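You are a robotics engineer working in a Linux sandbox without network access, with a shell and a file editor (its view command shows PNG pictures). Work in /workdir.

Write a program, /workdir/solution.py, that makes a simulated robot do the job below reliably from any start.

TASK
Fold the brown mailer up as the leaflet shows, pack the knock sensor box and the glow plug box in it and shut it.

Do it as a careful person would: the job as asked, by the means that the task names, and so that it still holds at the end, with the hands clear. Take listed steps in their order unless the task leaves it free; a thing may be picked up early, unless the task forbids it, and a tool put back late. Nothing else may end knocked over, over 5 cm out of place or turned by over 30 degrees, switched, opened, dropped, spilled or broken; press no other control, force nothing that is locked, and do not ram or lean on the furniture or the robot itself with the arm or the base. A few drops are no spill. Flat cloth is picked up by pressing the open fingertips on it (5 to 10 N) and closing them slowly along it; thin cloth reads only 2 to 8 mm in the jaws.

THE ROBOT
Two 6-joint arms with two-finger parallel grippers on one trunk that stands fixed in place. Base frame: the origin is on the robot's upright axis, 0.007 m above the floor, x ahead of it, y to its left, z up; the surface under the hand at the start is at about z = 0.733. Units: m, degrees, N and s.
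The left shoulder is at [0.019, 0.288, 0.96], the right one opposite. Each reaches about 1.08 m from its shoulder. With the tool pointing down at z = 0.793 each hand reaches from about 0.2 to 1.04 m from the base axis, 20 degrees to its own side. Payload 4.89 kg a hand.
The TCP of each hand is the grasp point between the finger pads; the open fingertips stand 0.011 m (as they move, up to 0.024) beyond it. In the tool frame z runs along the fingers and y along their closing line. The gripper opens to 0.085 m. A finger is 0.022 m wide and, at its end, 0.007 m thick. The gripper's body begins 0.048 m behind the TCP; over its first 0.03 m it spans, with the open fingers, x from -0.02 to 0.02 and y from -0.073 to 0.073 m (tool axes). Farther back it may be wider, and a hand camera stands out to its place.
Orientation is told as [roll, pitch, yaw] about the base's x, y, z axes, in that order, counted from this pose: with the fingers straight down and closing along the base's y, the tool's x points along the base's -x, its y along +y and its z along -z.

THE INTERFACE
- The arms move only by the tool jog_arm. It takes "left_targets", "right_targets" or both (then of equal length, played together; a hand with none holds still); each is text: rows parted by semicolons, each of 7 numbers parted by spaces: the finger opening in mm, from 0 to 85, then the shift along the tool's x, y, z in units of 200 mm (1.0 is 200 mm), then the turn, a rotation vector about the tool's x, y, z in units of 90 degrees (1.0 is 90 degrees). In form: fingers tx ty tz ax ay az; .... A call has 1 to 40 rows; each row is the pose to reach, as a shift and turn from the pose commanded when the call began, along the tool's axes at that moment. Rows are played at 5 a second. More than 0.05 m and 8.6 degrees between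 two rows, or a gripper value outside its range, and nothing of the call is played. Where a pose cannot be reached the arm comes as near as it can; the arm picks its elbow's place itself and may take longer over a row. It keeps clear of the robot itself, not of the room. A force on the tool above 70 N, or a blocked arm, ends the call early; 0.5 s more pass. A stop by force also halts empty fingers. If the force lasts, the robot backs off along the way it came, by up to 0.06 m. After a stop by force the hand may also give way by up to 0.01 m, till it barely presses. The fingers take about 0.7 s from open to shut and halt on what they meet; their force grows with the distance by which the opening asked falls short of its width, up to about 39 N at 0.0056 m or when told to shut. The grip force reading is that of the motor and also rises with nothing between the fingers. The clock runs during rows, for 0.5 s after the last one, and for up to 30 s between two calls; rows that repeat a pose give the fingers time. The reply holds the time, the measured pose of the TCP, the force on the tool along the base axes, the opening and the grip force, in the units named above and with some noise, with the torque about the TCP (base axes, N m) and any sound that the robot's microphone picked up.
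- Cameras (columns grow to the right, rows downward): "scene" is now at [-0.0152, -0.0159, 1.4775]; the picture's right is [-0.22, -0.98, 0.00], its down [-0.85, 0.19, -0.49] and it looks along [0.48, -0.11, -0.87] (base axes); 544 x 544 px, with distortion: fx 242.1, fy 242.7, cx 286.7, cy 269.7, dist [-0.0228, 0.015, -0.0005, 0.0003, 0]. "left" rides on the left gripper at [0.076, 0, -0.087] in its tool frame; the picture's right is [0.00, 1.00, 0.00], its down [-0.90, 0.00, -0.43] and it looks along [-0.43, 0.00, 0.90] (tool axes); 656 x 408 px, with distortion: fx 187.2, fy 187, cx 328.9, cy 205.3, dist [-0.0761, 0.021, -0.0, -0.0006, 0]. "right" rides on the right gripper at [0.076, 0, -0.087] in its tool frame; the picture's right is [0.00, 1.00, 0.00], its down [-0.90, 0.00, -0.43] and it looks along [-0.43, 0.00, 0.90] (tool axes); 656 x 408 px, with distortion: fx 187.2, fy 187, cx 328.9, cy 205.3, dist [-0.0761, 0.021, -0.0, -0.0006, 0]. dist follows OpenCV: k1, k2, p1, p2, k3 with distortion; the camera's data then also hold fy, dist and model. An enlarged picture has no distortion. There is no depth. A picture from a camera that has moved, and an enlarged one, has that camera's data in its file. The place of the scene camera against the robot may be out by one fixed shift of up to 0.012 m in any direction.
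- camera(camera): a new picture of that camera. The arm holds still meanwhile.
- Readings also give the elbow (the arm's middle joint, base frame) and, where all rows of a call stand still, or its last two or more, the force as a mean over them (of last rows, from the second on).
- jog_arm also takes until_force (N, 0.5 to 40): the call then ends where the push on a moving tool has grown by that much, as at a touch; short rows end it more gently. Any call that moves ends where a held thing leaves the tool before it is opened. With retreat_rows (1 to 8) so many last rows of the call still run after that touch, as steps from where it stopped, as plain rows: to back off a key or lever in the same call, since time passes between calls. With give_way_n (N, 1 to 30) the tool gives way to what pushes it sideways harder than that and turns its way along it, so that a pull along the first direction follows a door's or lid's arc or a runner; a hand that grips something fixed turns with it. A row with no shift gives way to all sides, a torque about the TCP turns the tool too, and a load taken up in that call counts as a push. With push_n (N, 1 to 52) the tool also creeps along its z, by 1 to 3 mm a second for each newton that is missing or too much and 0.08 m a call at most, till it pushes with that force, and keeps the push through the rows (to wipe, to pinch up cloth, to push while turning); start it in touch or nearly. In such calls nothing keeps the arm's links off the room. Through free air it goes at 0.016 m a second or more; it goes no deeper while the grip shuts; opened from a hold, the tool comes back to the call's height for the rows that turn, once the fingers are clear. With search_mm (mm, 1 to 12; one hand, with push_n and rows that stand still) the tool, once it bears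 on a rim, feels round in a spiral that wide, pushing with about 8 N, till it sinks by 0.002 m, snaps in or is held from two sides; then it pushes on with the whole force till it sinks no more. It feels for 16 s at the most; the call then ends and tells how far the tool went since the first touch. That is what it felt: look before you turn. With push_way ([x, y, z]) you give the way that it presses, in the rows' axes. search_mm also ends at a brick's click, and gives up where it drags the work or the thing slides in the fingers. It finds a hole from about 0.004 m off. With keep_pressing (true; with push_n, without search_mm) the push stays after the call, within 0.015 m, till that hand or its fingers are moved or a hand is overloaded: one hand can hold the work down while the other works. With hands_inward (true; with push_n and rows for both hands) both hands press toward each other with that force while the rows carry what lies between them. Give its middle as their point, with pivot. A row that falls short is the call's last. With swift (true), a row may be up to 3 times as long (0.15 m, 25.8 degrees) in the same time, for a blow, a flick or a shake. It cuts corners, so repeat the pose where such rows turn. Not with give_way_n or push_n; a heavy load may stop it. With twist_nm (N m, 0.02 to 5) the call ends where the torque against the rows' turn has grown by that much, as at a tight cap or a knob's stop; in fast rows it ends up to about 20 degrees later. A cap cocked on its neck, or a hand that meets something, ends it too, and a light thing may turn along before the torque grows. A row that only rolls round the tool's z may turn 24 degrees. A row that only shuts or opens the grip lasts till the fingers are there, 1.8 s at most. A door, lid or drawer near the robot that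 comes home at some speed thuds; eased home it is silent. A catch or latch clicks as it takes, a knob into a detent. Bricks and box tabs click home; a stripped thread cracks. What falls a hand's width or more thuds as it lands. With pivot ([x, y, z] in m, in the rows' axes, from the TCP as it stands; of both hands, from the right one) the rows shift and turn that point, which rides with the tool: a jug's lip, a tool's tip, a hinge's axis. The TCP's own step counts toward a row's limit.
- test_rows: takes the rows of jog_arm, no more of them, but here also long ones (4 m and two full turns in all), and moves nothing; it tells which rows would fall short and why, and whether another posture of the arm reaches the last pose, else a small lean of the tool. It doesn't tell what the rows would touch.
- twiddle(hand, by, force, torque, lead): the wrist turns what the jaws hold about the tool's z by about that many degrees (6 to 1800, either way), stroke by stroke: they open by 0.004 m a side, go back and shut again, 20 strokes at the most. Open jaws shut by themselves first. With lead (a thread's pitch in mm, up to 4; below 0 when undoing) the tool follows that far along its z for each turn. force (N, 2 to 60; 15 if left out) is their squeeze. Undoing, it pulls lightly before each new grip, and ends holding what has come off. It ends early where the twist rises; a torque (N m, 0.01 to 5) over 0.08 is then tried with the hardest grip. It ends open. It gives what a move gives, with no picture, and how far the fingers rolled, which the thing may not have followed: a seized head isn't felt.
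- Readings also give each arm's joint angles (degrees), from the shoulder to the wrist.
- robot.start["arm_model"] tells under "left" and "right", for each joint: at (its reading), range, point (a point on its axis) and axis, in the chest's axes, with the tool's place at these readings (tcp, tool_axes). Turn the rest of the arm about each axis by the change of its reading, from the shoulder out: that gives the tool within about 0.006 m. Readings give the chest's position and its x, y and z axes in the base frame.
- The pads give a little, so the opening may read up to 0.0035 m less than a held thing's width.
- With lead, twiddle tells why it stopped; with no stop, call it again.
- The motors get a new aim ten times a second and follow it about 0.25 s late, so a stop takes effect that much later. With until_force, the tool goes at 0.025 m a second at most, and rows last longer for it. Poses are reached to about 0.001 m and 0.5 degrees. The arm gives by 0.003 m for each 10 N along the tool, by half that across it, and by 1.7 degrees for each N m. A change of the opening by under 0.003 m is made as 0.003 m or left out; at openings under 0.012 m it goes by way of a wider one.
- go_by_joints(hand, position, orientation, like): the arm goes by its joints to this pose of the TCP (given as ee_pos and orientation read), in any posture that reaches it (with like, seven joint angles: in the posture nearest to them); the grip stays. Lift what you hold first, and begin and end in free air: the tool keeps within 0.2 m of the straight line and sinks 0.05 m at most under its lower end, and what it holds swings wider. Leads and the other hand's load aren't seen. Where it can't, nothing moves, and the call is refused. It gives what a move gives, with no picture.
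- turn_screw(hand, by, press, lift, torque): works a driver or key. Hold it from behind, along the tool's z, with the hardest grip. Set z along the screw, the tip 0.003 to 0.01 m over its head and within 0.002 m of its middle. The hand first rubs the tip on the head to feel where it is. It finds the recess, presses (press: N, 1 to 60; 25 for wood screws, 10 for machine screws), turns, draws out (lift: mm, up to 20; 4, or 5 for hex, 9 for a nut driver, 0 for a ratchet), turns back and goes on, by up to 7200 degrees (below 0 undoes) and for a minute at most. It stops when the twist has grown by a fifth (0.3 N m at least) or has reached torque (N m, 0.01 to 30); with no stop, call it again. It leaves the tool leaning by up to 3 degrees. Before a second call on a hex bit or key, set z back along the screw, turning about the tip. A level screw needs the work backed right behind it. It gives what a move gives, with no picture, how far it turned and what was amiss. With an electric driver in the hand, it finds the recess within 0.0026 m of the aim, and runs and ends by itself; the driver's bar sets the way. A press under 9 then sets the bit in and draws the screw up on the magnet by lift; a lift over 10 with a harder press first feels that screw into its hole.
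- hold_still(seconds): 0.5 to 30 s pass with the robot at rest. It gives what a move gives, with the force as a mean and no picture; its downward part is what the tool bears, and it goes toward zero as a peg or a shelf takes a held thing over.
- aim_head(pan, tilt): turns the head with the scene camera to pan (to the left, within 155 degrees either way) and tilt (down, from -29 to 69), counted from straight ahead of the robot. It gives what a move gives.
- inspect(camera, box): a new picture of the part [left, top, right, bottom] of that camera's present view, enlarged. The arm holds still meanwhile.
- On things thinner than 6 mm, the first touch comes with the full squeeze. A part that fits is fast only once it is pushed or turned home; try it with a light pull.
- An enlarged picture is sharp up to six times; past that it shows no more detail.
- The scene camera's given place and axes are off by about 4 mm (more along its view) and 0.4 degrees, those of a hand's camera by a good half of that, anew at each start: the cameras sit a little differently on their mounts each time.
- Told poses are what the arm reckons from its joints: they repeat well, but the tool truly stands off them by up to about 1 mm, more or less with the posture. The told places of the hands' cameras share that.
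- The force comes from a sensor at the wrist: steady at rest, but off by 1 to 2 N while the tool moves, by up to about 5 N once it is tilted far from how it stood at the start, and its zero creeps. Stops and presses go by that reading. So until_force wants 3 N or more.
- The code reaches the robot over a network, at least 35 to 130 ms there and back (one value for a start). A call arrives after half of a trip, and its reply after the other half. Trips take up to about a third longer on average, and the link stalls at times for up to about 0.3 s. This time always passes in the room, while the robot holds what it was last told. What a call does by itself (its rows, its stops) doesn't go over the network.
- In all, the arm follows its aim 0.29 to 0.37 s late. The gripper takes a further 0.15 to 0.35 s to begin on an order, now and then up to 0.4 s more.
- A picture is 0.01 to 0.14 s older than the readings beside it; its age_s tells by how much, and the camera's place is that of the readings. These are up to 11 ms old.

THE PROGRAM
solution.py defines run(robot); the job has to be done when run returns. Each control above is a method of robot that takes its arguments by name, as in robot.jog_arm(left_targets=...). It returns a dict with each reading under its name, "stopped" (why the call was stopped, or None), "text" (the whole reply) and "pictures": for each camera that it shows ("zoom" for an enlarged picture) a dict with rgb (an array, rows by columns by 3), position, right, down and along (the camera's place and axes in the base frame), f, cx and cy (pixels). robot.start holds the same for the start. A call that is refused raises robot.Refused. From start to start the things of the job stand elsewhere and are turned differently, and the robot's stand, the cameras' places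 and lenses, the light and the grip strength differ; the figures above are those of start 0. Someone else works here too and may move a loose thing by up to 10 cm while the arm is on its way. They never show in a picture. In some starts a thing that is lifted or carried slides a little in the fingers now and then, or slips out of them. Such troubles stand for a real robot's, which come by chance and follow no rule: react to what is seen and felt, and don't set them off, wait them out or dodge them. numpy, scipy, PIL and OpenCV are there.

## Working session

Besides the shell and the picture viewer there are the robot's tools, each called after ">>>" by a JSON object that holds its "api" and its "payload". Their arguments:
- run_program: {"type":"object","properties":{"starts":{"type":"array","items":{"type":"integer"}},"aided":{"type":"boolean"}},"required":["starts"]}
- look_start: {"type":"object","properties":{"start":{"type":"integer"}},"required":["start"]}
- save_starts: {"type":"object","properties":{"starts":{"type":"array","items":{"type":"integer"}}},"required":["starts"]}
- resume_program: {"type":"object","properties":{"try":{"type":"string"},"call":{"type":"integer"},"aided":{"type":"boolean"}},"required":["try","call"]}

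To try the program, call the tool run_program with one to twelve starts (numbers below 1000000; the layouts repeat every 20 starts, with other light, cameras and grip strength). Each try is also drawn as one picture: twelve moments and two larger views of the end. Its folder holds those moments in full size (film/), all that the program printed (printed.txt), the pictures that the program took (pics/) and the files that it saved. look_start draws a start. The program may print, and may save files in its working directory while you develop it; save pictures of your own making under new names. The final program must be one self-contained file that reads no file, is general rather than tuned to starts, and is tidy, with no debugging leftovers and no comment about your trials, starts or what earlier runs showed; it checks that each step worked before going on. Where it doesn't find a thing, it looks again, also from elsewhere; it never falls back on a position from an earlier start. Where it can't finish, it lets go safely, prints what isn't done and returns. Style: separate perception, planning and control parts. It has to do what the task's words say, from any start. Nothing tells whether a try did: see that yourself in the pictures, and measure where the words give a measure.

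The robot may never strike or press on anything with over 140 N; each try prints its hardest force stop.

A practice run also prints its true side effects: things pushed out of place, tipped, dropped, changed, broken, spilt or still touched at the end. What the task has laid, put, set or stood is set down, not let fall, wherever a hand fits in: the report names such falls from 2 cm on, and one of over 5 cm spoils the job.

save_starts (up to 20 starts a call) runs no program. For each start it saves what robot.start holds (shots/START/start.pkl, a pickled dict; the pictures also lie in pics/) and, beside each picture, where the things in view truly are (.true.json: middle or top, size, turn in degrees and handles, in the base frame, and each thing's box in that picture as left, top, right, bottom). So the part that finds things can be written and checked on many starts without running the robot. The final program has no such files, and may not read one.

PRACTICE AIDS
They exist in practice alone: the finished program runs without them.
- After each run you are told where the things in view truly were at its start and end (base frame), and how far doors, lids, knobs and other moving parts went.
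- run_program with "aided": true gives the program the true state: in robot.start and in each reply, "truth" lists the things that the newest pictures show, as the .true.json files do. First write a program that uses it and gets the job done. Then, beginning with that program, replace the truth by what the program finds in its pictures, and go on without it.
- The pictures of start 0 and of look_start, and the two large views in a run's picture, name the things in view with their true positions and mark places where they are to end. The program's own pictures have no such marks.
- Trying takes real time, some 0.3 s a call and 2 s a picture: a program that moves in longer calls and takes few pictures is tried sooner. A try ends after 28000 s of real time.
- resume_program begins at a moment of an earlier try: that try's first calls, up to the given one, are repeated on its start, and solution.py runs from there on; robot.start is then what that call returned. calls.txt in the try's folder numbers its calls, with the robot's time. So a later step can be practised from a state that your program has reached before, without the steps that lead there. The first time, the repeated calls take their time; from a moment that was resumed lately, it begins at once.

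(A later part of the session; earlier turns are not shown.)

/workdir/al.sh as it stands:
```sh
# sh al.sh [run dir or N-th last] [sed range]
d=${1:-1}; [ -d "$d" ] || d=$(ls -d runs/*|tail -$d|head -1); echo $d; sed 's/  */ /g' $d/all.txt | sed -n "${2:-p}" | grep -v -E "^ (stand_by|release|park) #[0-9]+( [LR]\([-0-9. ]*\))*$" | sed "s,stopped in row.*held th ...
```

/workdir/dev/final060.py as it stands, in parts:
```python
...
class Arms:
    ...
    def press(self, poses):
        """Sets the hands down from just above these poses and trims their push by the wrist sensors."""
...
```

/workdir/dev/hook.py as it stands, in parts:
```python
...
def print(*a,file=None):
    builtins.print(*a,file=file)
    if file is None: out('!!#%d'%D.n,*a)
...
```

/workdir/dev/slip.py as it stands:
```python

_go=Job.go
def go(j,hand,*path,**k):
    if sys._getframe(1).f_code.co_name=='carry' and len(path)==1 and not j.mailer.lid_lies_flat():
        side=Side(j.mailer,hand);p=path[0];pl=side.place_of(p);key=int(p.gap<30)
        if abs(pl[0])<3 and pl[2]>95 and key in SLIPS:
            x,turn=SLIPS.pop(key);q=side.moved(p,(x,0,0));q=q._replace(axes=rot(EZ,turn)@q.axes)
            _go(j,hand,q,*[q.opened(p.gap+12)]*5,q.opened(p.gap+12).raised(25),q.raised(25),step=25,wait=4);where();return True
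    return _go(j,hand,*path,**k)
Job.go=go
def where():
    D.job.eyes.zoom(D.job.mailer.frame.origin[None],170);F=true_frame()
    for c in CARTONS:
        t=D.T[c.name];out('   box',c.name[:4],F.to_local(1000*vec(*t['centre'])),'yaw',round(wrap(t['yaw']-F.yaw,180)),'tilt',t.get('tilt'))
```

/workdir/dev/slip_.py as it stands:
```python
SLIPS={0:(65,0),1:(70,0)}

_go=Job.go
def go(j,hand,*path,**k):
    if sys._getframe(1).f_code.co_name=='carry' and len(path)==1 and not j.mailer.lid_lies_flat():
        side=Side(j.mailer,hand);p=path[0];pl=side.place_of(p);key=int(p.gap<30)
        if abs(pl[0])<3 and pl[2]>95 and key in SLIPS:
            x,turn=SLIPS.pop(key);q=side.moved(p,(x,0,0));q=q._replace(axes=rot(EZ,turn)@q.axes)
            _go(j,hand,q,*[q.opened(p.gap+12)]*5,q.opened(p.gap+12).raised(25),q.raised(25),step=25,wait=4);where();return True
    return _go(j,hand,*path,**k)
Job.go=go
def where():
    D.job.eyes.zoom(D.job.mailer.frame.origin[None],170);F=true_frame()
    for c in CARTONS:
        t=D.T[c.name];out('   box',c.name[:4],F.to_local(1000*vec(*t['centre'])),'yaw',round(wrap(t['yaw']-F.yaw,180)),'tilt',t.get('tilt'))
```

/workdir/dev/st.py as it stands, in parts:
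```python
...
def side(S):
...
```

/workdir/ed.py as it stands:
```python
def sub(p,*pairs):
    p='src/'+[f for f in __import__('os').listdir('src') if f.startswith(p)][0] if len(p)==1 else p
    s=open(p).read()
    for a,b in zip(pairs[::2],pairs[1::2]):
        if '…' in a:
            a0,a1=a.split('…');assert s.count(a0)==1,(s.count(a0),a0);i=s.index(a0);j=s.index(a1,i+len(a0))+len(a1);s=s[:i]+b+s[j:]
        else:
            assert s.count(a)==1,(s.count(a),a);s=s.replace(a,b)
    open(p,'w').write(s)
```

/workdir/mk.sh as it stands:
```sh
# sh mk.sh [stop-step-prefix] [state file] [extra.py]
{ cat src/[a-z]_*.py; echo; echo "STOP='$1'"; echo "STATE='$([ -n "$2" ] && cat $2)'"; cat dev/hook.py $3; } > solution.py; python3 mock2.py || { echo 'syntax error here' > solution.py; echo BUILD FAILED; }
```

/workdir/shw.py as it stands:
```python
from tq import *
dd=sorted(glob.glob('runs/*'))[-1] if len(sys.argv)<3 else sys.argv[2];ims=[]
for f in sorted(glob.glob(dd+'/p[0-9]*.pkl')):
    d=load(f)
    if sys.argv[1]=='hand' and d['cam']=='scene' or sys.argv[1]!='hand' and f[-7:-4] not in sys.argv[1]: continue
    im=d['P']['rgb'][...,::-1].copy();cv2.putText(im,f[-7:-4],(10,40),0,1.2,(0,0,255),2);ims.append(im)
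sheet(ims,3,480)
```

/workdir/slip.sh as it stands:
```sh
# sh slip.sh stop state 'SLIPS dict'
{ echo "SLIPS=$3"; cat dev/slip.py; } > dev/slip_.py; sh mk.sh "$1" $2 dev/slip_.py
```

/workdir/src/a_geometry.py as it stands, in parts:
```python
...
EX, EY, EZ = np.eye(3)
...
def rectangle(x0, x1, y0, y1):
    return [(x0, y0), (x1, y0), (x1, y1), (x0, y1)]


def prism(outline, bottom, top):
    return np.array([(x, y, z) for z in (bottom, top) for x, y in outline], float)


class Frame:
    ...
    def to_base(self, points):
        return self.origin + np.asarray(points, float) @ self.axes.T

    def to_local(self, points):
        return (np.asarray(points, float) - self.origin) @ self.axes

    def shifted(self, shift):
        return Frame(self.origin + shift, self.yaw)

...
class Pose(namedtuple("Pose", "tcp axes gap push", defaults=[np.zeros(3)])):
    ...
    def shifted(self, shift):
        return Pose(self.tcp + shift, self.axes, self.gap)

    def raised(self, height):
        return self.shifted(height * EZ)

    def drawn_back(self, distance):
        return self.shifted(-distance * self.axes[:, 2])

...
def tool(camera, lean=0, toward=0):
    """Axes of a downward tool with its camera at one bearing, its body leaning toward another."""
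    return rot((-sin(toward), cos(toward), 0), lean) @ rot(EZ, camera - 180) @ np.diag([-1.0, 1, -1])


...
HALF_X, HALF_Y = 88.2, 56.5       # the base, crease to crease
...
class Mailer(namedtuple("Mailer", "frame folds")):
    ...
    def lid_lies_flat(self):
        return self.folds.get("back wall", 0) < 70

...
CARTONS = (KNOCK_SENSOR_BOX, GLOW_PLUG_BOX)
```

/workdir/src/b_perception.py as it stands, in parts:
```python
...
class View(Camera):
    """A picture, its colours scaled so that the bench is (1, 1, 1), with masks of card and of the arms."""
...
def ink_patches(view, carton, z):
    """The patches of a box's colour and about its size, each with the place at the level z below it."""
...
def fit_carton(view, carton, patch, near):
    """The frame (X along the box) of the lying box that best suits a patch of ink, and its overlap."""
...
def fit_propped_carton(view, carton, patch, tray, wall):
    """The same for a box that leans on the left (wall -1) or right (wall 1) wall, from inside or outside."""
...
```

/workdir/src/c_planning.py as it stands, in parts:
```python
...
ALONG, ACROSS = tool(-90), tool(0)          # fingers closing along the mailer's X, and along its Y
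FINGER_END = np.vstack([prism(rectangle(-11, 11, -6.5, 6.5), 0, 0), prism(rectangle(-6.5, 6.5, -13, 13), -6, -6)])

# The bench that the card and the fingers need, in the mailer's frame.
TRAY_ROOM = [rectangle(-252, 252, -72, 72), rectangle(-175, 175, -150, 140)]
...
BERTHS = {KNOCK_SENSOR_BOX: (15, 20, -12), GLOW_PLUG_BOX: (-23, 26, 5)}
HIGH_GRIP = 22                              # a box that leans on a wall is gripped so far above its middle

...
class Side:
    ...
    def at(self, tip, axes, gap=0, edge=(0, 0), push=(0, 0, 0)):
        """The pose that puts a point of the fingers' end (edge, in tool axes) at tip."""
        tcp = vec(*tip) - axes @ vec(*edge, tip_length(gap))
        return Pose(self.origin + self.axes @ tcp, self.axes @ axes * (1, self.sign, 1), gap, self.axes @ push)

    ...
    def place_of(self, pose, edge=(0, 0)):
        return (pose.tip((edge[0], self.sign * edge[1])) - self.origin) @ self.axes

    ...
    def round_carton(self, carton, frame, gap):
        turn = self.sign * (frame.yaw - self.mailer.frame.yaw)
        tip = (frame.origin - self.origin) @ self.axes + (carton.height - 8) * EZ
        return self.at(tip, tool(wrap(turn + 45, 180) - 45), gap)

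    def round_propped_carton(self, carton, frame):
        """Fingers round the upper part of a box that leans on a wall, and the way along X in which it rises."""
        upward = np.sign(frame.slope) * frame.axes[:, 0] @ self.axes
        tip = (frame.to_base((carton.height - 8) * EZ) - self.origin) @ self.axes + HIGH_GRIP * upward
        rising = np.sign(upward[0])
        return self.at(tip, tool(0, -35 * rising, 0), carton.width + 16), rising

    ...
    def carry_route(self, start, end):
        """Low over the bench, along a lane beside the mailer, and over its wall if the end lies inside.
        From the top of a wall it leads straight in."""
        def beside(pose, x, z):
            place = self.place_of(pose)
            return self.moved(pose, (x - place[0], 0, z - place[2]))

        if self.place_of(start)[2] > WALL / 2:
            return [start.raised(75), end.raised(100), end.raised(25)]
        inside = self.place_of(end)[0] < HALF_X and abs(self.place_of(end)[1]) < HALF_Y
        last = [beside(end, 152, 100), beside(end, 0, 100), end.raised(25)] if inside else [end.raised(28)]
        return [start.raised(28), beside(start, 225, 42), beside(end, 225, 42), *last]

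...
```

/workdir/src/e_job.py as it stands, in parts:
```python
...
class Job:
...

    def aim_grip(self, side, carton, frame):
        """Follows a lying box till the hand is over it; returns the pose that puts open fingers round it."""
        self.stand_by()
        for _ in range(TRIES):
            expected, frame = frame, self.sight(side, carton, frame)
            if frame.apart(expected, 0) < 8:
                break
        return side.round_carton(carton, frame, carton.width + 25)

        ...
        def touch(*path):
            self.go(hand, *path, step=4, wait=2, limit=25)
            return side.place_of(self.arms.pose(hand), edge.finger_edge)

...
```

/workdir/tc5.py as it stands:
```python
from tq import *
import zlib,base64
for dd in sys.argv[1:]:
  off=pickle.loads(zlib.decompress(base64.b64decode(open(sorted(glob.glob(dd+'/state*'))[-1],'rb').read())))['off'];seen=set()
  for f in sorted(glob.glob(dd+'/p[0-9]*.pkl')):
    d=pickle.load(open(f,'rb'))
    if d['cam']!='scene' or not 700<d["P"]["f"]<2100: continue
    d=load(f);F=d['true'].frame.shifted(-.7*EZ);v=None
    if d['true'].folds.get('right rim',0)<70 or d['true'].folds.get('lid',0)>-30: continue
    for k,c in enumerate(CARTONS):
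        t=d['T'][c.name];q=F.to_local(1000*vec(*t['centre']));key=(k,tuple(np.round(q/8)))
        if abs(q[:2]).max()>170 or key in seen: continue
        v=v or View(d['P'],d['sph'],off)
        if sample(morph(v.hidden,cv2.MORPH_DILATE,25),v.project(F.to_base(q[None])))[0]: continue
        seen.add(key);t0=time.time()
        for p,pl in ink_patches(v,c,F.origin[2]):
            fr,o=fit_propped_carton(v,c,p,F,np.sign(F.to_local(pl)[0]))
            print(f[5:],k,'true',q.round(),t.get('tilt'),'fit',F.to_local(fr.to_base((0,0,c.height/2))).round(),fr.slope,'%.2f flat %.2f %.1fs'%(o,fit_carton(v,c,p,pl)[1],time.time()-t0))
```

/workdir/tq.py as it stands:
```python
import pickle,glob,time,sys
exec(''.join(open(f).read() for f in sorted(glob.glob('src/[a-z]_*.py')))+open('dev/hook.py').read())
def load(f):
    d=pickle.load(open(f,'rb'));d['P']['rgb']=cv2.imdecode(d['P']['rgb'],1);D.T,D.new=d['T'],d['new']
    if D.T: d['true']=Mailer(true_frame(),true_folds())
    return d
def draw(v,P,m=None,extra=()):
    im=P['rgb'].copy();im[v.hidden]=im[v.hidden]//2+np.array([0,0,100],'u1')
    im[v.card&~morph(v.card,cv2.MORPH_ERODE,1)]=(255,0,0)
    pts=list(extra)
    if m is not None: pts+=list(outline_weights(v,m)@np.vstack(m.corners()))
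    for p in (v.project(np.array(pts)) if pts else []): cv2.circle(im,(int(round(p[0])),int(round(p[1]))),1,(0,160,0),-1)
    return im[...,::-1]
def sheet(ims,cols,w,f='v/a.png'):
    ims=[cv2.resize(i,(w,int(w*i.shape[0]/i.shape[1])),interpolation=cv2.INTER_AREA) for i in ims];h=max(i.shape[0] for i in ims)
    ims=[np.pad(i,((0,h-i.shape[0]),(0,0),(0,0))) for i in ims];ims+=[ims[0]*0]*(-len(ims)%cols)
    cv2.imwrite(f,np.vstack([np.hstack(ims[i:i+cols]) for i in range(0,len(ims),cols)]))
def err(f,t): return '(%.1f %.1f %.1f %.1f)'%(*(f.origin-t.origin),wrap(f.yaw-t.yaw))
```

>>> {"api": "resume_program", "payload": {"try": "056_start83", "call": 245, "aided": true}}

```text
start 83: the program ran to its end; ended at 631 s after 71 calls; force stops 0; side effects: none; picture: runs/063_start83/film.png
truly, at the start (base frame, m): brown mailer middle [0.533, 0.097, 0.744], turned -52.0 degrees; knock sensor box middle [0.542, -0.254, 0.751], turned -136.0 degrees; brown mailer inside top [0.536, 0.1, 0.745], turned -52.0 degrees; glow plug box middle [0.482, 0.349, 0.753], turned 38.0 degrees; brown mailer left lid wing middle [0.609, 0.284, 0.744], turned to 0.0 degrees (shut 90.0, open 0.0); brown mailer left back ear middle [0.534, 0.237, 0.744], turned to 0.0 degrees (shut 90.0, open 0.0); brown mailer left inner wall middle [0.417, 0.246, 0.744], turned to 0.0 degrees (shut 90.0, open 0.0); brown mailer left wall top middle [0.438, 0.219, 0.744], turned to 0.0 degrees (shut 90.0, open 0.0); brown mailer left outer wall middle [0.459, 0.192, 0.744], turned to -0.0 degrees (shut 90.0, open 0.0); brown mailer lid middle [0.67, 0.205, 0.744], turned to -0.0 degrees (shut 90.0, open 0.0); caliper pad middle [0.649, -0.373, 0.79], turned 93.0 degrees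; caliper pad middle [0.585, -0.376, 0.79], turned -87.0 degrees; brown mailer back wall middle [0.602, 0.152, 0.744], turned to -0.0 degrees (shut 90.0, open 0.0); brown mailer tuck flap middle [0.736, 0.256, 0.744], turned to -0.0 degrees (shut 90.0, open 0.0); pad holder middle [0.617, -0.375, 0.754], turned -87.0 degrees; brown mailer right inner wall middle [0.649, -0.052, 0.744], turned to 0.0 degrees (shut 90.0, open 0.0)
truly, at the end (base frame, m): brown mailer middle [0.514, 0.098, 0.744], turned -88.0 degrees; knock sensor box middle [0.532, 0.094, 0.754], turned -92.0 degrees; brown mailer inside top [0.518, 0.098, 0.745], turned -88.0 degrees; glow plug box middle [0.49, 0.102, 0.756], turned -90.0 degrees; brown mailer left lid wing middle [0.601, 0.202, 0.85], turned to 0.0 degrees (shut 90.0, open 0.0); brown mailer right lid wing middle [0.61, 0.002, 0.85], turned to -0.3 degrees (shut 90.0, open 0.0); brown mailer right wall top middle [0.517, 0.013, 0.807], turned to 92.1 degrees (shut 90.0, open 0.0); brown mailer left wall top middle [0.51, 0.183, 0.807], turned to 90.8 degrees (shut 90.0, open 0.0); brown mailer right outer wall middle [0.517, 0.01, 0.776], turned to 89.6 degrees (shut 90.0, open 0.0); brown mailer left outer wall middle [0.51, 0.187, 0.776], turned to 89.6 degrees (shut 90.0, open 0.0); brown mailer right front ear middle [0.486, 0.012, 0.774], turned to 89.5 degrees (shut 90.0, open 0.0); brown mailer right inner wall middle [0.517, 0.017, 0.776], turned to 87.2 degrees (shut 90.0, open 0.0); brown mailer left inner wall middle [0.51, 0.18, 0.776], turned to 88.5 degrees (shut 90.0, open 0.0); brown mailer left back ear middle [0.542, 0.185, 0.774], turned to 89.5 degrees (shut 90.0, open 0.0); caliper pad middle [0.585, -0.376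, 0.79], turned -87.0 degrees; brown mailer tuck flap middle [0.638, 0.104, 0.92], turned to 41.7 degrees (shut 90.0, open 0.0)
truly, parts that move: brown mailer left lid wing turns from 90 (shut) to 0 (open) degrees: 0 at the start, 0 to 0 on the way, 0 at the end; brown mailer left back ear turns from 90 (shut) to 0 (open) degrees: 0 at the start, 0 to 89.5 on the way, 89.5 at the end; brown mailer left inner wall turns from 90 (shut) to 0 (open) degrees: 0 at the start, 0 to 88.5 on the way, 88.5 at the end; brown mailer left wall top turns from 90 (shut) to 0 (open) degrees: 0 at the start, 0 to 90.8 on the way, 90.8 at the end; brown mailer left outer wall turns from 90 (shut) to 0 (open) degrees: -0 at the start, -0 to 89.6 on the way, 89.6 at the end; brown mailer lid turns from 90 (shut) to 0 (open) degrees: -0 at the start, -38.4 to -0 on the way, -38.4 at the end; brown mailer back wall turns from 90 (shut) to 0 (open) degrees: -0 at the start, -0 to 89.4 on the way, 89.4 at the end; brown mailer tuck flap turns from 90 (shut) to 0 (open) degrees: -0 at the start, -0 to 41.7 on the way, 41.7 at the end
Trying to pack the knock sensor box: the knock sensor box slipped out.
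Trying to pack the glow plug box: the glow plug box slipped out.
```

```bash
cd /workdir && sh al.sh 1 | grep -v "look #\|carton #\|sight" | sed -n '/box knoc/,$p' | cut -c1-110
```

```text
 box knoc [57.7 15.2 44. ] yaw 0 tilt 58
 box glow [-293.6 -34.7 11. ] yaw -83 tilt 0
!!#263 Trying to pack the knock sensor box: the knock sensor box slipped out.
 let_go #264 R(66 -2 199.6)
 pick #271 R(53 12 78.7)F(0 -1 3)
 pick #272 R(65 12 61.6)F(0 -1 2)
 pick #273 R(67 12 59.2)g44.7F(0 -2 2)
 carry #274 R(67 12 134.3)g44.7F(1 -2 2)
 carry #275 R(22 14 122.3)g44.7
 carry #276 R(22 15 47.0)g44.7F(-2 -0 -1)
 set_down #277 R(22 16 23.6)g44.7
 set_down #278 R(23 15 133.0)
#246 pack knock sensor box t581 q0.94 (-0.4 0.4 0.1|-0.1)
> pack the glow plug box
 pick #288 L(-294 -33 32.9)g48.7
 pick #289 L(-294 -32 13.2)g48.7
 pick #290 L(-294 -32 10.4)g23.5
 carry #291 L(-294 -32 38.6)g23.5
 carry #292 L(-225 -32 42.5)g23.5
 carry #293 L(-225 -21 42.1)g23.5
 carry #294 L(-152 -22 100.4)g23.5
 carry #295 L(-70 -22 125.8)g21.2
 box knoc [ 5.2 18.2 12. ] yaw -4 tilt 0
 box glow [-59.7 -26.1 53. ] yaw 0 tilt 56
!!#296 Trying to pack the glow plug box: the glow plug box slipped out.
 let_go #297 L(-70 -16 197.7)g46.4
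 pick #306 L(-57 -27 87.5)g40.3
 pick #307 L(-69 -27 71.1)g40.3
 pick #308 L(-70 -27 69.7)g23.9
 carry #309 L(-69 -26 145.4)g23.9
 carry #310 L(-22 -22 126.4)g23.9
 carry #311 L(-22 -22 51.0)g23.9
 set_down #312 L(-22 -22 26.6)g23.9
 set_down #313 L(-23 -23 136.3)g29.2
#281 pack glow plug box t631 q0.94 (-0.5 0.1 0.1|-0.2)
```

```bash
cd /workdir; sh slip.sh "fold the right wing" runs/056_start83/state245 '{0:(108,4),1:(102,-4)}'
```

```text
The mailer is folded, packed and shut.
mock 600
```

>>> {"api": "resume_program", "payload": {"try": "056_start83", "call": 245, "aided": true}}

```text
start 83: the program ran to its end; ended at 638 s after 102 calls; force stops 0; side effects: return knock sensor was dropped, not set down; knock sensor box was let fall 9 cm into its place; picture: runs/064_start83/film.png
truly, at the start (base frame, m): brown mailer middle [0.533, 0.097, 0.744], turned -52.0 degrees; knock sensor box middle [0.542, -0.254, 0.751], turned -136.0 degrees; brown mailer inside top [0.536, 0.1, 0.745], turned -52.0 degrees; glow plug box middle [0.482, 0.349, 0.753], turned 38.0 degrees; brown mailer left lid wing middle [0.609, 0.284, 0.744], turned to 0.0 degrees (shut 90.0, open 0.0); brown mailer left back ear middle [0.534, 0.237, 0.744], turned to 0.0 degrees (shut 90.0, open 0.0); brown mailer left inner wall middle [0.417, 0.246, 0.744], turned to 0.0 degrees (shut 90.0, open 0.0); brown mailer left wall top middle [0.438, 0.219, 0.744], turned to 0.0 degrees (shut 90.0, open 0.0); brown mailer left outer wall middle [0.459, 0.192, 0.744], turned to -0.0 degrees (shut 90.0, open 0.0); brown mailer lid middle [0.67, 0.205, 0.744], turned to -0.0 degrees (shut 90.0, open 0.0); caliper pad middle [0.649, -0.373, 0.79], turned 93.0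 degrees; caliper pad middle [0.585, -0.376, 0.79], turned -87.0 degrees; brown mailer back wall middle [0.602, 0.152, 0.744], turned to -0.0 degrees (shut 90.0, open 0.0); brown mailer tuck flap middle [0.736, 0.256, 0.744], turned to -0.0 degrees (shut 90.0, open 0.0); pad holder middle [0.617, -0.375, 0.754], turned -87.0 degrees; brown mailer right inner wall middle [0.649, -0.052, 0.744], turned to 0.0 degrees (shut 90.0, open 0.0)
truly, at the end (base frame, m): brown mailer middle [0.514, 0.099, 0.744], turned -88.0 degrees; knock sensor box middle [0.599, -0.056, 0.751], turned 139.0 degrees; brown mailer inside top [0.518, 0.099, 0.745], turned -88.0 degrees; glow plug box middle [0.468, 0.39, 0.753], turned 9.0 degrees; caliper pad middle [0.585, -0.376, 0.79], turned -87.0 degrees; brown mailer left lid wing middle [0.602, 0.202, 0.85], turned to 0.0 degrees (shut 90.0, open 0.0); brown mailer left wall top middle [0.511, 0.184, 0.807], turned to 90.8 degrees (shut 90.0, open 0.0); caliper pad middle [0.649, -0.373, 0.79], turned 93.0 degrees; pad holder middle [0.617, -0.375, 0.754], turned -87.0 degrees; brown mailer left outer wall middle [0.511, 0.187, 0.776], turned to 89.6 degrees (shut 90.0, open 0.0); brown mailer left inner wall middle [0.511, 0.18, 0.776], turned to 88.5 degrees (shut 90.0, open 0.0); brown mailer tuck flap middle [0.639, 0.104, 0.92], turned to 41.7 degrees (shut 90.0, open 0.0); brown mailer lid middle [0.606, 0.102, 0.85], turned to -38.2 degrees (shut 90.0, open 0.0); brown mailer front wall middle [0.458, 0.096, 0.775], turned to 89.5 degrees (shut 90.0, open 0.0); lift table pump lever middle [0.637, 0.779, 1.019], turned to -0.0 degrees (shut 0.0, open 28.0); brown mailer back wall middle [0.571, 0.101, 0.775], turned to 89.4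 degrees (shut 90.0, open 0.0)
truly, parts that move: brown mailer left lid wing turns from 90 (shut) to 0 (open) degrees: 0 at the start, 0 to 0 on the way, 0 at the end; brown mailer left back ear turns from 90 (shut) to 0 (open) degrees: 0 at the start, 0 to 89.5 on the way, 89.5 at the end; brown mailer left inner wall turns from 90 (shut) to 0 (open) degrees: 0 at the start, 0 to 88.5 on the way, 88.5 at the end; brown mailer left wall top turns from 90 (shut) to 0 (open) degrees: 0 at the start, 0 to 90.8 on the way, 90.8 at the end; brown mailer left outer wall turns from 90 (shut) to 0 (open) degrees: -0 at the start, -0 to 89.6 on the way, 89.6 at the end; brown mailer lid turns from 90 (shut) to 0 (open) degrees: -0 at the start, -38.2 to -0 on the way, -38.2 at the end; brown mailer back wall turns from 90 (shut) to 0 (open) degrees: -0 at the start, -0 to 89.4 on the way, 89.4 at the end; brown mailer tuck flap turns from 90 (shut) to 0 (open) degrees: -0 at the start, -0 to 41.7 on the way, 41.7 at the end
Trying to pack the knock sensor box: the knock sensor box slipped out.
Trying to pack the knock sensor box: the knock sensor box is not to be seen.
Trying to pack the knock sensor box: the knock sensor box is not to be seen.
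Trying to pack the knock sensor box: the knock sensor box is not to be seen.
Trying to pack the knock sensor box: the knock sensor box is not to be seen.
Stopped: 5 tries to pack the knock sensor box failed. Not done: pack the knock sensor box; pack the glow plug box; fold the right wing in; fold the left wing in; fold the tuck; shut the lid.
```

```bash
cd /workdir && sh al.sh 1 | grep " box \|!!\|set_down" | cut -c1-110; python3 tc5.py $(ls -d runs/*|tail -1)
```

```text
 box knoc [157.9 78. 9. ] yaw 47 tilt 180
 box glow [-293.1 -34.3 11. ] yaw -83 tilt 0
!!#263 Trying to pack the knock sensor box: the knock sensor box slipped out.
!!#285 Trying to pack the knock sensor box: the knock sensor box is not to be seen.
!!#305 Trying to pack the knock sensor box: the knock sensor box is not to be seen.
!!#325 Trying to pack the knock sensor box: the knock sensor box is not to be seen.
!!#345 Trying to pack the knock sensor box: the knock sensor box is not to be seen.
!!#346 Stopped: 5 tries to pack the knock sensor box failed. Not done: pack the knock sensor box; pack the glo
064_start83/p266.pkl 0 true [158.  78.  10.] 180 fit [136.  51.  37.] -42 0.23 flat 0.61 0.2s
```

```bash
cd /workdir && python3 shw.py 268,269,271
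```

```text
(no output)
```

View /workdir/v/a.png

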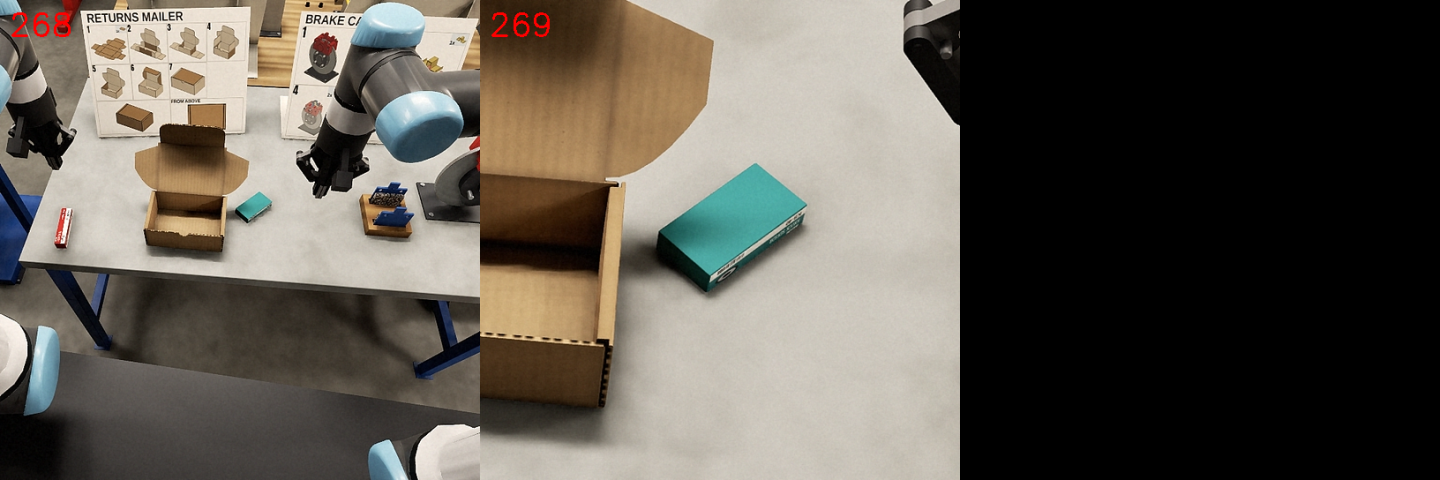

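```bash
cd /workdir && python3 - <<'E'
from ed import sub
sub('a','"name length width height hue"))','"name length width height hue face_down", defaults=[False]))')
sub('b','''    """Where a box would show its colour: on a band of its top, high on its sides and on its ends."""''',
'''    """Where a box would show its colour: on a band of its face and of each side, on its ends and its underside."""''',
'''    faces = [prism(rectangle(-x, x, -0.1 * y, y), z, z)]
''','''    top_band, side_band = ((-y, y), (0, 0.55 * z)) if carton.face_down else ((-0.1 * y, y), (0.45 * z, z))
    faces = [prism(rectangle(-x, x, *top_band), z, z)]
''','(x, s * y)], 0.45 * z, z))','(x, s * y)], *side_band))',
'''    fits = [fit_carton(view, carton, patch, place) for patch, place in ink_patches(view, carton, near[2])
            if np.linalg.norm(place - near) < within]''','''    fits = [fit_carton(view, carton._replace(face_down=face_down), patch, place)
            for patch, place in ink_patches(view, carton, near[2]) if np.linalg.norm(place - near) < within
            for face_down in (False, True)]''',
'''        fits += [fit_carton(view, carton, patch, place),
                 fit_propped_carton(view, carton, patch, tray, np.sign(tray.to_local(place)[0]))]
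''','''        fits += [fit_carton(view, carton._replace(face_down=face_down), patch, place) for face_down in (False, True)]
        fits.append(fit_propped_carton(view, carton, patch, tray, np.sign(tray.to_local(place)[0])))
''')
E
cat > tc6.py <<'E'
from tq import *
R=[]
for f,k,off,q,yaw,z in pickle.load(open('dev/cset.pkl','rb')):
    d=load(f);v=View(d['P'],d['sph'],off);c=CARTONS[k];P=list(ink_patches(v,c,z))
    R.append([k]+[max(fit_carton(v,c._replace(face_down=u),p,n)[1] for p,n in P) for u in(0,1)])
R=np.array(R)
for k in(0,1): r=R[R[:,0]==k];print(k,'down',np.percentile(r[:,2],[0,50,95,100]).round(2).tolist(),'margin',np.sort((r[:,1]-r[:,2])[r[:,1:].max(1)>.7])[:3].round(2).tolist())
E
python3 tc6.py; sh slip.sh "fold the right wing" runs/056_start83/state245 '{0:(108,4),1:(102,-4)}'
```

```text
0 down [0.31, 0.55, 0.58, 0.61] margin [0.24, 0.24, 0.24]
1 down [0.35, 0.65, 0.69, 0.7] margin [0.23, 0.24, 0.24]
The mailer is folded, packed and shut.
mock 600
```

>>> {"api": "resume_program", "payload": {"try": "056_start83", "call": 245, "aided": true}}

```text
start 83: the program ran to its end; ended at 623 s after 66 calls; force stops 0; side effects: none; picture: runs/065_start83/film.png
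truly, at the start (base frame, m): brown mailer middle [0.533, 0.097, 0.744], turned -52.0 degrees; knock sensor box middle [0.542, -0.254, 0.751], turned -136.0 degrees; brown mailer inside top [0.536, 0.1, 0.745], turned -52.0 degrees; glow plug box middle [0.482, 0.349, 0.753], turned 38.0 degrees; brown mailer left lid wing middle [0.609, 0.284, 0.744], turned to 0.0 degrees (shut 90.0, open 0.0); brown mailer left back ear middle [0.534, 0.237, 0.744], turned to 0.0 degrees (shut 90.0, open 0.0); brown mailer left inner wall middle [0.417, 0.246, 0.744], turned to 0.0 degrees (shut 90.0, open 0.0); brown mailer left wall top middle [0.438, 0.219, 0.744], turned to 0.0 degrees (shut 90.0, open 0.0); brown mailer left outer wall middle [0.459, 0.192, 0.744], turned to -0.0 degrees (shut 90.0, open 0.0); brown mailer lid middle [0.67, 0.205, 0.744], turned to -0.0 degrees (shut 90.0, open 0.0); caliper pad middle [0.649, -0.373, 0.79], turned 93.0 degrees; caliper pad middle [0.585, -0.376, 0.79], turned -87.0 degrees; brown mailer back wall middle [0.602, 0.152, 0.744], turned to -0.0 degrees (shut 90.0, open 0.0); brown mailer tuck flap middle [0.736, 0.256, 0.744], turned to -0.0 degrees (shut 90.0, open 0.0); pad holder middle [0.617, -0.375, 0.754], turned -87.0 degrees; brown mailer right inner wall middle [0.649, -0.052, 0.744], turned to 0.0 degrees (shut 90.0, open 0.0)
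truly, at the end (base frame, m): brown mailer middle [0.578, 0.228, 0.794], turned -111.0 degrees; knock sensor box middle [0.53, 0.099, 0.751], turned 92.0 degrees; brown mailer inside top [0.58, 0.227, 0.791], turned -111.0 degrees; glow plug box middle [0.468, 0.39, 0.753], turned 9.0 degrees; brown mailer front wall middle [0.581, 0.227, 0.859], turned to 89.5 degrees (shut 90.0, open 0.0); caliper pad middle [0.585, -0.376, 0.79], turned -87.0 degrees; brown mailer left outer wall middle [0.635, 0.301, 0.808], turned to 89.6 degrees (shut 90.0, open 0.0); brown mailer left inner wall middle [0.633, 0.294, 0.808], turned to 88.6 degrees (shut 90.0, open 0.0); brown mailer left wall top middle [0.661, 0.288, 0.821], turned to 90.8 degrees (shut 90.0, open 0.0); caliper pad middle [0.649, -0.373, 0.79], turned 93.0 degrees; brown mailer right front ear middle [0.56, 0.143, 0.836], turned to 89.5 degrees (shut 90.0, open 0.0); pad holder middle [0.617, -0.375, 0.754], turned -87.0 degrees; brown mailer right inner wall middle [0.576, 0.142, 0.808], turned to 87.2 degrees (shut 90.0, open 0.0); brown mailer right outer wall middle [0.573, 0.135, 0.808], turned to 89.6 degrees (shut 90.0, open 0.0); brown mailer right wall top middle [0.601, 0.128, 0.821], turned to 92.1 degrees (shut 90.0, open 0.0); brown mailer back wall middle [0.627, 0.209, 0.757], turned to 89.6 degrees (shut 90.0, open 0.0)
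truly, parts that move: brown mailer left lid wing turns from 90 (shut) to 0 (open) degrees: 0 at the start, 0 to 0 on the way, -0 at the end; brown mailer left back ear turns from 90 (shut) to 0 (open) degrees: 0 at the start, 0 to 0 on the way, 0 at the end; brown mailer left inner wall turns from 90 (shut) to 0 (open) degrees: 0 at the start, 0 to 88.6 on the way, 88.6 at the end; brown mailer left wall top turns from 90 (shut) to 0 (open) degrees: 0 at the start, 0 to 90.8 on the way, 90.8 at the end; brown mailer left outer wall turns from 90 (shut) to 0 (open) degrees: -0 at the start, -0 to 89.6 on the way, 89.6 at the end; brown mailer lid turns from 90 (shut) to 0 (open) degrees: -0 at the start, -39.3 to -0 on the way, -39.3 at the end; brown mailer back wall turns from 90 (shut) to 0 (open) degrees: -0 at the start, -0 to 89.6 on the way, 89.6 at the end; brown mailer tuck flap turns from 90 (shut) to 0 (open) degrees: -0 at the start, -0 to 41.7 on the way, 41.5 at the end
Trying to pack the knock sensor box: the knock sensor box slipped out.
Trying to pack the knock sensor box: the mailer does not look as it should.
Stopped: the mailer does not look as it should. Not done: pack the knock sensor box; pack the glow plug box; fold the right wing in; fold the left wing in; fold the tuck; shut the lid.
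```

```bash
cd /workdir && sh al.sh 1 | grep "^ box \|!!\|set_down" | cut -c1-110; python3 tc5.py $(ls -d runs/*|tail -1)
```

```text
 box knoc [148.6 14.8 105. ] yaw 1 tilt 12
 box glow [-293.4 -35.8 11. ] yaw -83 tilt 0
!!#263 Trying to pack the knock sensor box: the knock sensor box slipped out.
 set_down #287 R(137 -0 20.9)g44.3
 set_down #288 R(137 -1 131.3)
!!#297 Trying to pack the knock sensor box: the mailer does not look as it should.
!!#307 Stopped: the mailer does not look as it should. Not done: pack the knock sensor box; pack the glow plug
065_start83/p266.pkl 0 true [149.  15. 106.] 12 fit [136.  42.  37.] -42 0.24 flat 0.61 0.2s
065_start83/p291.pkl 0 true [137.   1.   9.] 180 fit [136.  -9.  37.] 42 0.39 flat 0.61 0.2s
```

```bash
cd /workdir && sh al.sh 1 | sed -n '/^!!#263/,/#288/p' | cut -c1-120; python3 shw.py 263,266,291
```

```text
!!#263 Trying to pack the knock sensor box: the knock sensor box slipped out.
 let_go #264 R(108 -1 198.3)
 look #266 q0.94 (-0.9 0.5 0.1|0.0)
 look #267 q0.94 (-1.0 0.5 0.1|0.0)
 carton #269 head ([9.5, 52.5], 38)
 find_unpacked #271 R(59 15 170.2)
 carton #275 head ([9.6, 52.8], 40)
 sight #276 R(157 68 119.8)
 carton #277 hand ([7.7, 51.6], 39)
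 pick #278 R(155 66 30.2)
 pick #279 R(155 67 10.3)
 pick #280 R(158 24 3.5)g44.7 rw=-2 x=549 y=101 yaw=-85 tilt=64
 carry #281 R(158 24 31.3)g44.7
 carry #282 R(227 20 41.1)g44.7
 carry #283 R(224 -31 41.4)g44.7
 carry #284 R(152 -27 99.5)g44.7
 carry #285 R(137 -1 99.0)g44.7 x=577 y=227 yaw=-110
 carry #286 R(137 -0 45.4)g44.3
 set_down #287 R(137 -0 20.9)g44.3
 set_down #288 R(137 -1 131.3)
```

View /workdir/v/a.png

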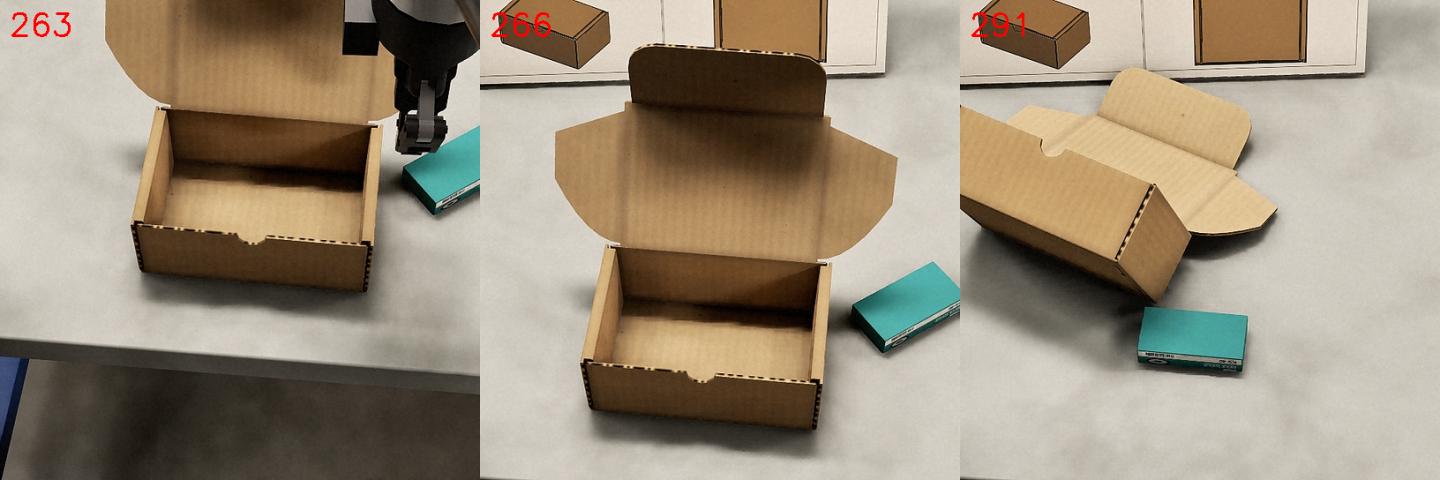

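```bash
cd /workdir && python3 - <<'E'
from ed import sub
sub('c','''    def round_propped_carton(''','''    def is_crowded(self, carton, frame):
        """Whether the open hand round a lying box would meet the mailer's walls or its raised lid."""
        grip = self.round_carton(carton, frame, 85)
        x, y, _ = np.transpose([self.place_of(grip, point) for point in HAND_OUTLINE])
        return not self.mailer.lid_lies_flat() and any((x < np.where(y > HALF_Y, 140, 96)) & (y > -62) & (y < 140))

    def drawing_clear(self, carton, frame):
        """A fingertip that leans away from the mailer on top of a box, and its shift out to the lane."""
        x, y, z = (frame.to_base(carton.height * EZ) - self.origin) @ self.axes
        return self.at((x, y, z), tool(0, 35, 0), 0, (11, 0), -8 * EZ), max(LANE - x, 30) * self.axes[:, 0]

    def round_propped_carton(''','beside(start, 225, 42), beside(end, 225, 42)','beside(start, LANE, 42), beside(end, LANE, 42)',
'''HIGH_GRIP = 22 ''','''LANE = 225                                  # the X at which a hand with a box passes the mailer
HIGH_GRIP = 22 ''','''-6, -6)])
''','''-6, -6)])
HAND_OUTLINE = rectangle(-20, 20, -75, 75) + rectangle(-45, 45, -35, 35) + rectangle(-45, 100, -20, 20)
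''')
sub('e','''    def aim_grip(''','''    def draw_clear(self, side, carton, frame):
        """Slides a box away from the mailer with a fingertip; returns where it should then be."""
        hand, (touch, shift) = side.worker, side.drawing_clear(carton, frame)
        self.go(hand, touch.drawn_back(180), touch.drawn_back(20), limit=12)
        self.arms.press({hand: touch})
        self.go(hand, self.arms.aim[hand].shifted(shift), step=5, until_force=15)
        self.go(hand, self.arms.aim[hand].raised(60), step=15)
        return frame.shifted(shift)

    def aim_grip(''','''            expected, frame = frame, self.sight''','''            if side.is_crowded(carton, frame):
                frame = self.draw_clear(side, carton, frame)
            expected, frame = frame, self.sight''')
E
sh slip.sh "fold the right wing" runs/056_start83/state245 '{0:(108,4),1:(102,-4)}'
```

```text
The mailer is folded, packed and shut.
mock 600
```

>>> {"api": "resume_program", "payload": {"try": "056_start83", "call": 245, "aided": true}}

```text
start 83: the program ran to its end; ended at 737 s after 197 calls; force stops 0; side effects: glow plug box was let fall 5 cm into its place; picture: runs/066_start83/film.png
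truly, at the start (base frame, m): brown mailer middle [0.533, 0.097, 0.744], turned -52.0 degrees; knock sensor box middle [0.542, -0.254, 0.751], turned -136.0 degrees; brown mailer inside top [0.536, 0.1, 0.745], turned -52.0 degrees; glow plug box middle [0.482, 0.349, 0.753], turned 38.0 degrees; brown mailer left lid wing middle [0.609, 0.284, 0.744], turned to 0.0 degrees (shut 90.0, open 0.0); brown mailer left back ear middle [0.534, 0.237, 0.744], turned to 0.0 degrees (shut 90.0, open 0.0); brown mailer left inner wall middle [0.417, 0.246, 0.744], turned to 0.0 degrees (shut 90.0, open 0.0); brown mailer left wall top middle [0.438, 0.219, 0.744], turned to 0.0 degrees (shut 90.0, open 0.0); brown mailer left outer wall middle [0.459, 0.192, 0.744], turned to -0.0 degrees (shut 90.0, open 0.0); brown mailer lid middle [0.67, 0.205, 0.744], turned to -0.0 degrees (shut 90.0, open 0.0); caliper pad middle [0.649, -0.373, 0.79], turned 93.0 degrees; caliper pad middle [0.585, -0.376, 0.79], turned -87.0 degrees; brown mailer back wall middle [0.602, 0.152, 0.744], turned to -0.0 degrees (shut 90.0, open 0.0); brown mailer tuck flap middle [0.736, 0.256, 0.744], turned to -0.0 degrees (shut 90.0, open 0.0); pad holder middle [0.617, -0.375, 0.754], turned -87.0 degrees; brown mailer right inner wall middle [0.649, -0.052, 0.744], turned to 0.0 degrees (shut 90.0, open 0.0)
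truly, at the end (base frame, m): brown mailer middle [0.515, 0.099, 0.744], turned -87.0 degrees; knock sensor box middle [0.53, 0.099, 0.754], turned 93.0 degrees; brown mailer inside top [0.519, 0.099, 0.745], turned -87.0 degrees; glow plug box middle [0.499, 0.208, 0.796], turned -119.0 degrees; caliper pad middle [0.585, -0.376, 0.79], turned -87.0 degrees; brown mailer left lid wing middle [0.602, 0.203, 0.85], turned to 0.0 degrees (shut 90.0, open 0.0); brown mailer left wall top middle [0.511, 0.184, 0.807], turned to 90.8 degrees (shut 90.0, open 0.0); caliper pad middle [0.649, -0.373, 0.79], turned 93.0 degrees; pad holder middle [0.617, -0.375, 0.754], turned -87.0 degrees; brown mailer left outer wall middle [0.51, 0.187, 0.776], turned to 89.6 degrees (shut 90.0, open 0.0); brown mailer left inner wall middle [0.511, 0.18, 0.776], turned to 88.5 degrees (shut 90.0, open 0.0); brown mailer left back ear middle [0.542, 0.185, 0.774], turned to 89.5 degrees (shut 90.0, open 0.0); brown mailer tuck flap middle [0.639, 0.105, 0.92], turned to 41.7 degrees (shut 90.0, open 0.0); brown mailer lid middle [0.606, 0.103, 0.85], turned to -38.3 degrees (shut 90.0, open 0.0); brown mailer front wall middle [0.458, 0.096, 0.775], turned to 89.5 degrees (shut 90.0, open 0.0); lift table pump lever middle [0.637, 0.779, 1.019], turned to -0.0 degrees (shut 0.0, open 28.0)
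truly, parts that move: brown mailer left lid wing turns from 90 (shut) to 0 (open) degrees: 0 at the start, 0 to 0 on the way, 0 at the end; brown mailer left back ear turns from 90 (shut) to 0 (open) degrees: 0 at the start, 0 to 89.5 on the way, 89.5 at the end; brown mailer left inner wall turns from 90 (shut) to 0 (open) degrees: 0 at the start, 0 to 88.5 on the way, 88.5 at the end; brown mailer left wall top turns from 90 (shut) to 0 (open) degrees: 0 at the start, 0 to 90.8 on the way, 90.8 at the end; brown mailer left outer wall turns from 90 (shut) to 0 (open) degrees: -0 at the start, -0 to 89.6 on the way, 89.6 at the end; brown mailer lid turns from 90 (shut) to 0 (open) degrees: -0 at the start, -38.3 to -0 on the way, -38.3 at the end; brown mailer back wall turns from 90 (shut) to 0 (open) degrees: -0 at the start, -0 to 89.4 on the way, 89.4 at the end; brown mailer tuck flap turns from 90 (shut) to 0 (open) degrees: -0 at the start, -0 to 41.7 on the way, 41.7 at the end
Trying to pack the knock sensor box: the knock sensor box slipped out.
Trying to pack the knock sensor box: the knock sensor box slipped out.
Trying to pack the glow plug box: the glow plug box slipped out.
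Trying to pack the glow plug box: the glow plug box is not to be seen.
Trying to pack the glow plug box: the glow plug box is not to be seen.
Trying to pack the glow plug box: the glow plug box is not to be seen.
Trying to pack the glow plug box: the glow plug box is not to be seen.
Stopped: 5 tries to pack the glow plug box failed. Not done: pack the glow plug box; fold the right wing in; fold the left wing in; fold the tuck; shut the lid.
```

```bash
cd /workdir && sh al.sh 1 | grep "^ box \|!!\|set_down\|draw_clear\|carton #" | cut -c1-110; python3 tc5.py $(ls -d runs/*|tail -1)
```

```text
 carton #251 head ([1.5, -0.8], 0)
 carton #253 hand None
 carton #254 head ([1.4, -0.9], -1)
 box knoc [162. 82.6 9. ] yaw 39 tilt 180
 box glow [-293.1 -32.4 11. ] yaw -84 tilt 0
!!#263 Trying to pack the knock sensor box: the knock sensor box slipped out.
 carton #269 head ([-2.3, 1.0], 0)
 carton #275 head ([-1.7, 0.9], 1)
 draw_clear #276 R(166 83 40.2)F(-1 2 -3)
 draw_clear #279 R(213 83 24.0)F(-6 2 7)
 draw_clear #280 R(216 81 80.3)F(-1 2 -2)
 carton #282 hand ([0.8, 1.2], 0)
!!#289 Trying to pack the knock sensor box: the knock sensor box slipped out.
 carton #295 head ([0.1, 1.0], 1)
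 carton #297 hand ([1.5, 0.5], 1)
 set_down #307 R(-1 15 22.0)g44.7
 set_down #308 R(-1 15 132.6)
 carton #314 head ([1.8, 0.3], 0)
 carton #316 hand None
 carton #317 head ([1.7, 0.3], 0)
 box knoc [ 0.8 15.4 12. ] yaw 0 tilt 180
 box glow [-109.6 -10.2 54. ] yaw -32 tilt 86
!!#326 Trying to pack the glow plug box: the glow plug box slipped out.
 carton #332 head None
 carton #333 head None
 carton #334 head None
 carton #340 head None
 carton #341 head None
 carton #342 head None
 find_carton #343
 carton #345 head None
 carton #346 head None
 carton #347 head None
 find_carton #348
 carton #350 head None
 carton #351 head None
 carton #352 head None
 find_carton #353 L(-261 -7 191.0)F(-0 2 -1)
 carton #354 hand None
 find_carton #355 R(258 -33 191.3)
 carton #356 hand None
!!#356 Trying to pack the glow plug box: the glow plug box is not to be seen.
 carton #360 head None
 carton #361 head None
 carton #362 head None
 carton #368 head None
 carton #369 head None
 carton #370 head None
 find_carton #371
 carton #373 head None
 carton #374 head None
 carton #375 head None
 find_carton #376
 carton #378 head None
 carton #379 head None
 carton #380 head None
 find_carton #381 L(-261 -7 190.5)
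 carton #382 hand None
 find_carton #383 R(259 -33 189.9)
 carton #384 hand None
!!#384 Trying to pack the glow plug box: the glow plug box is not to be seen.
 carton #388 head None
 carton #389 head None
 carton #390 head None
 carton #396 head None
 carton #397 head None
 carton #398 head None
 find_carton #399
 carton #401 head None
 carton #402 head None
 carton #403 head None
 find_carton #404
 carton #406 head None
 carton #407 head None
 carton #408 head None
 find_carton #409 L(-261 -7 190.8)
 carton #410 hand None
 find_carton #411 R(258 -33 191.1)
 carton #412 hand None
!!#412 Trying to pack the glow plug box: the glow plug box is not to be seen.
 carton #416 head None
 carton #417 head None
 carton #418 head None
 carton #424 head None
 carton #425 head None
 carton #426 head None
 find_carton #427
 carton #429 head None
 carton #430 head None
 carton #431 head None
 find_carton #432
 carton #434 head None
 carton #435 head None
 carton #436 head None
 find_carton #437 L(-261 -7 190.6)F(0 2 -0)
 carton #438 hand None
 find_carton #439 R(258 -33 191.3)
 carton #440 hand None
!!#440 Trying to pack the glow plug box: the glow plug box is not to be seen.
!!#441 Stopped: 5 tries to pack the glow plug box failed. Not done: pack the glow plug box; fold the right win
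066_start83/p266.pkl 0 true [162.  82.  10.] 180 fit [136.  54.  37.] -42 0.22 flat 0.61 0.2s
066_start83/p311.pkl 0 true [ 1. 15. 13.] 180 fit [-34.  -0.  37.] -42 0.21 flat 0.72 0.2s
066_start83/p329.pkl 1 true [-110.  -10.   55.] 86 fit [-107.  -21.   54.] 66 0.53 flat 0.48 0.2s
```

```bash
cd /workdir && python3 - <<'E'
from ed import sub
sub('b','range(42, 75, 8)','range(42, 91, 8)')
sub('c','tool(0, -35 * rising, 0), carton.width + 16)','tool(0, -rising * min(abs(frame.slope) - 23, 52), 0), carton.width + 18)')
E
python3 tc5.py runs/066_start83 runs/063_start83; python3 shw.py 329,335 runs/066_start83
```

```text
066_start83/p266.pkl 0 true [162.  82.  10.] 180 fit [136.  54.  37.] -42 0.22 flat 0.61 0.3s
066_start83/p311.pkl 0 true [ 1. 15. 13.] 180 fit [-34.  -0.  37.] -42 0.21 flat 0.72 0.3s
066_start83/p329.pkl 1 true [-110.  -10.   55.] 86 fit [-107.  -21.   54.] 66 0.53 flat 0.48 0.3s
063_start83/p266.pkl 0 true [58. 15. 45.] 58 fit [54. 15. 42.] 58 0.60 flat 0.47 0.3s
063_start83/p281.pkl 0 true [ 5. 18. 13.] 0 fit [34. 15. 37.] 42 0.17 flat 0.65 0.3s
063_start83/p296.pkl 1 true [-60. -26.  54.] 56 fit [-58. -27.  52.] -58 0.64 flat 0.61 0.3s
063_start83/p316.pkl 1 true [ -5. -23.  15.] 0 fit [-40. -21.  44.] 42 0.19 flat 0.64 0.3s
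```

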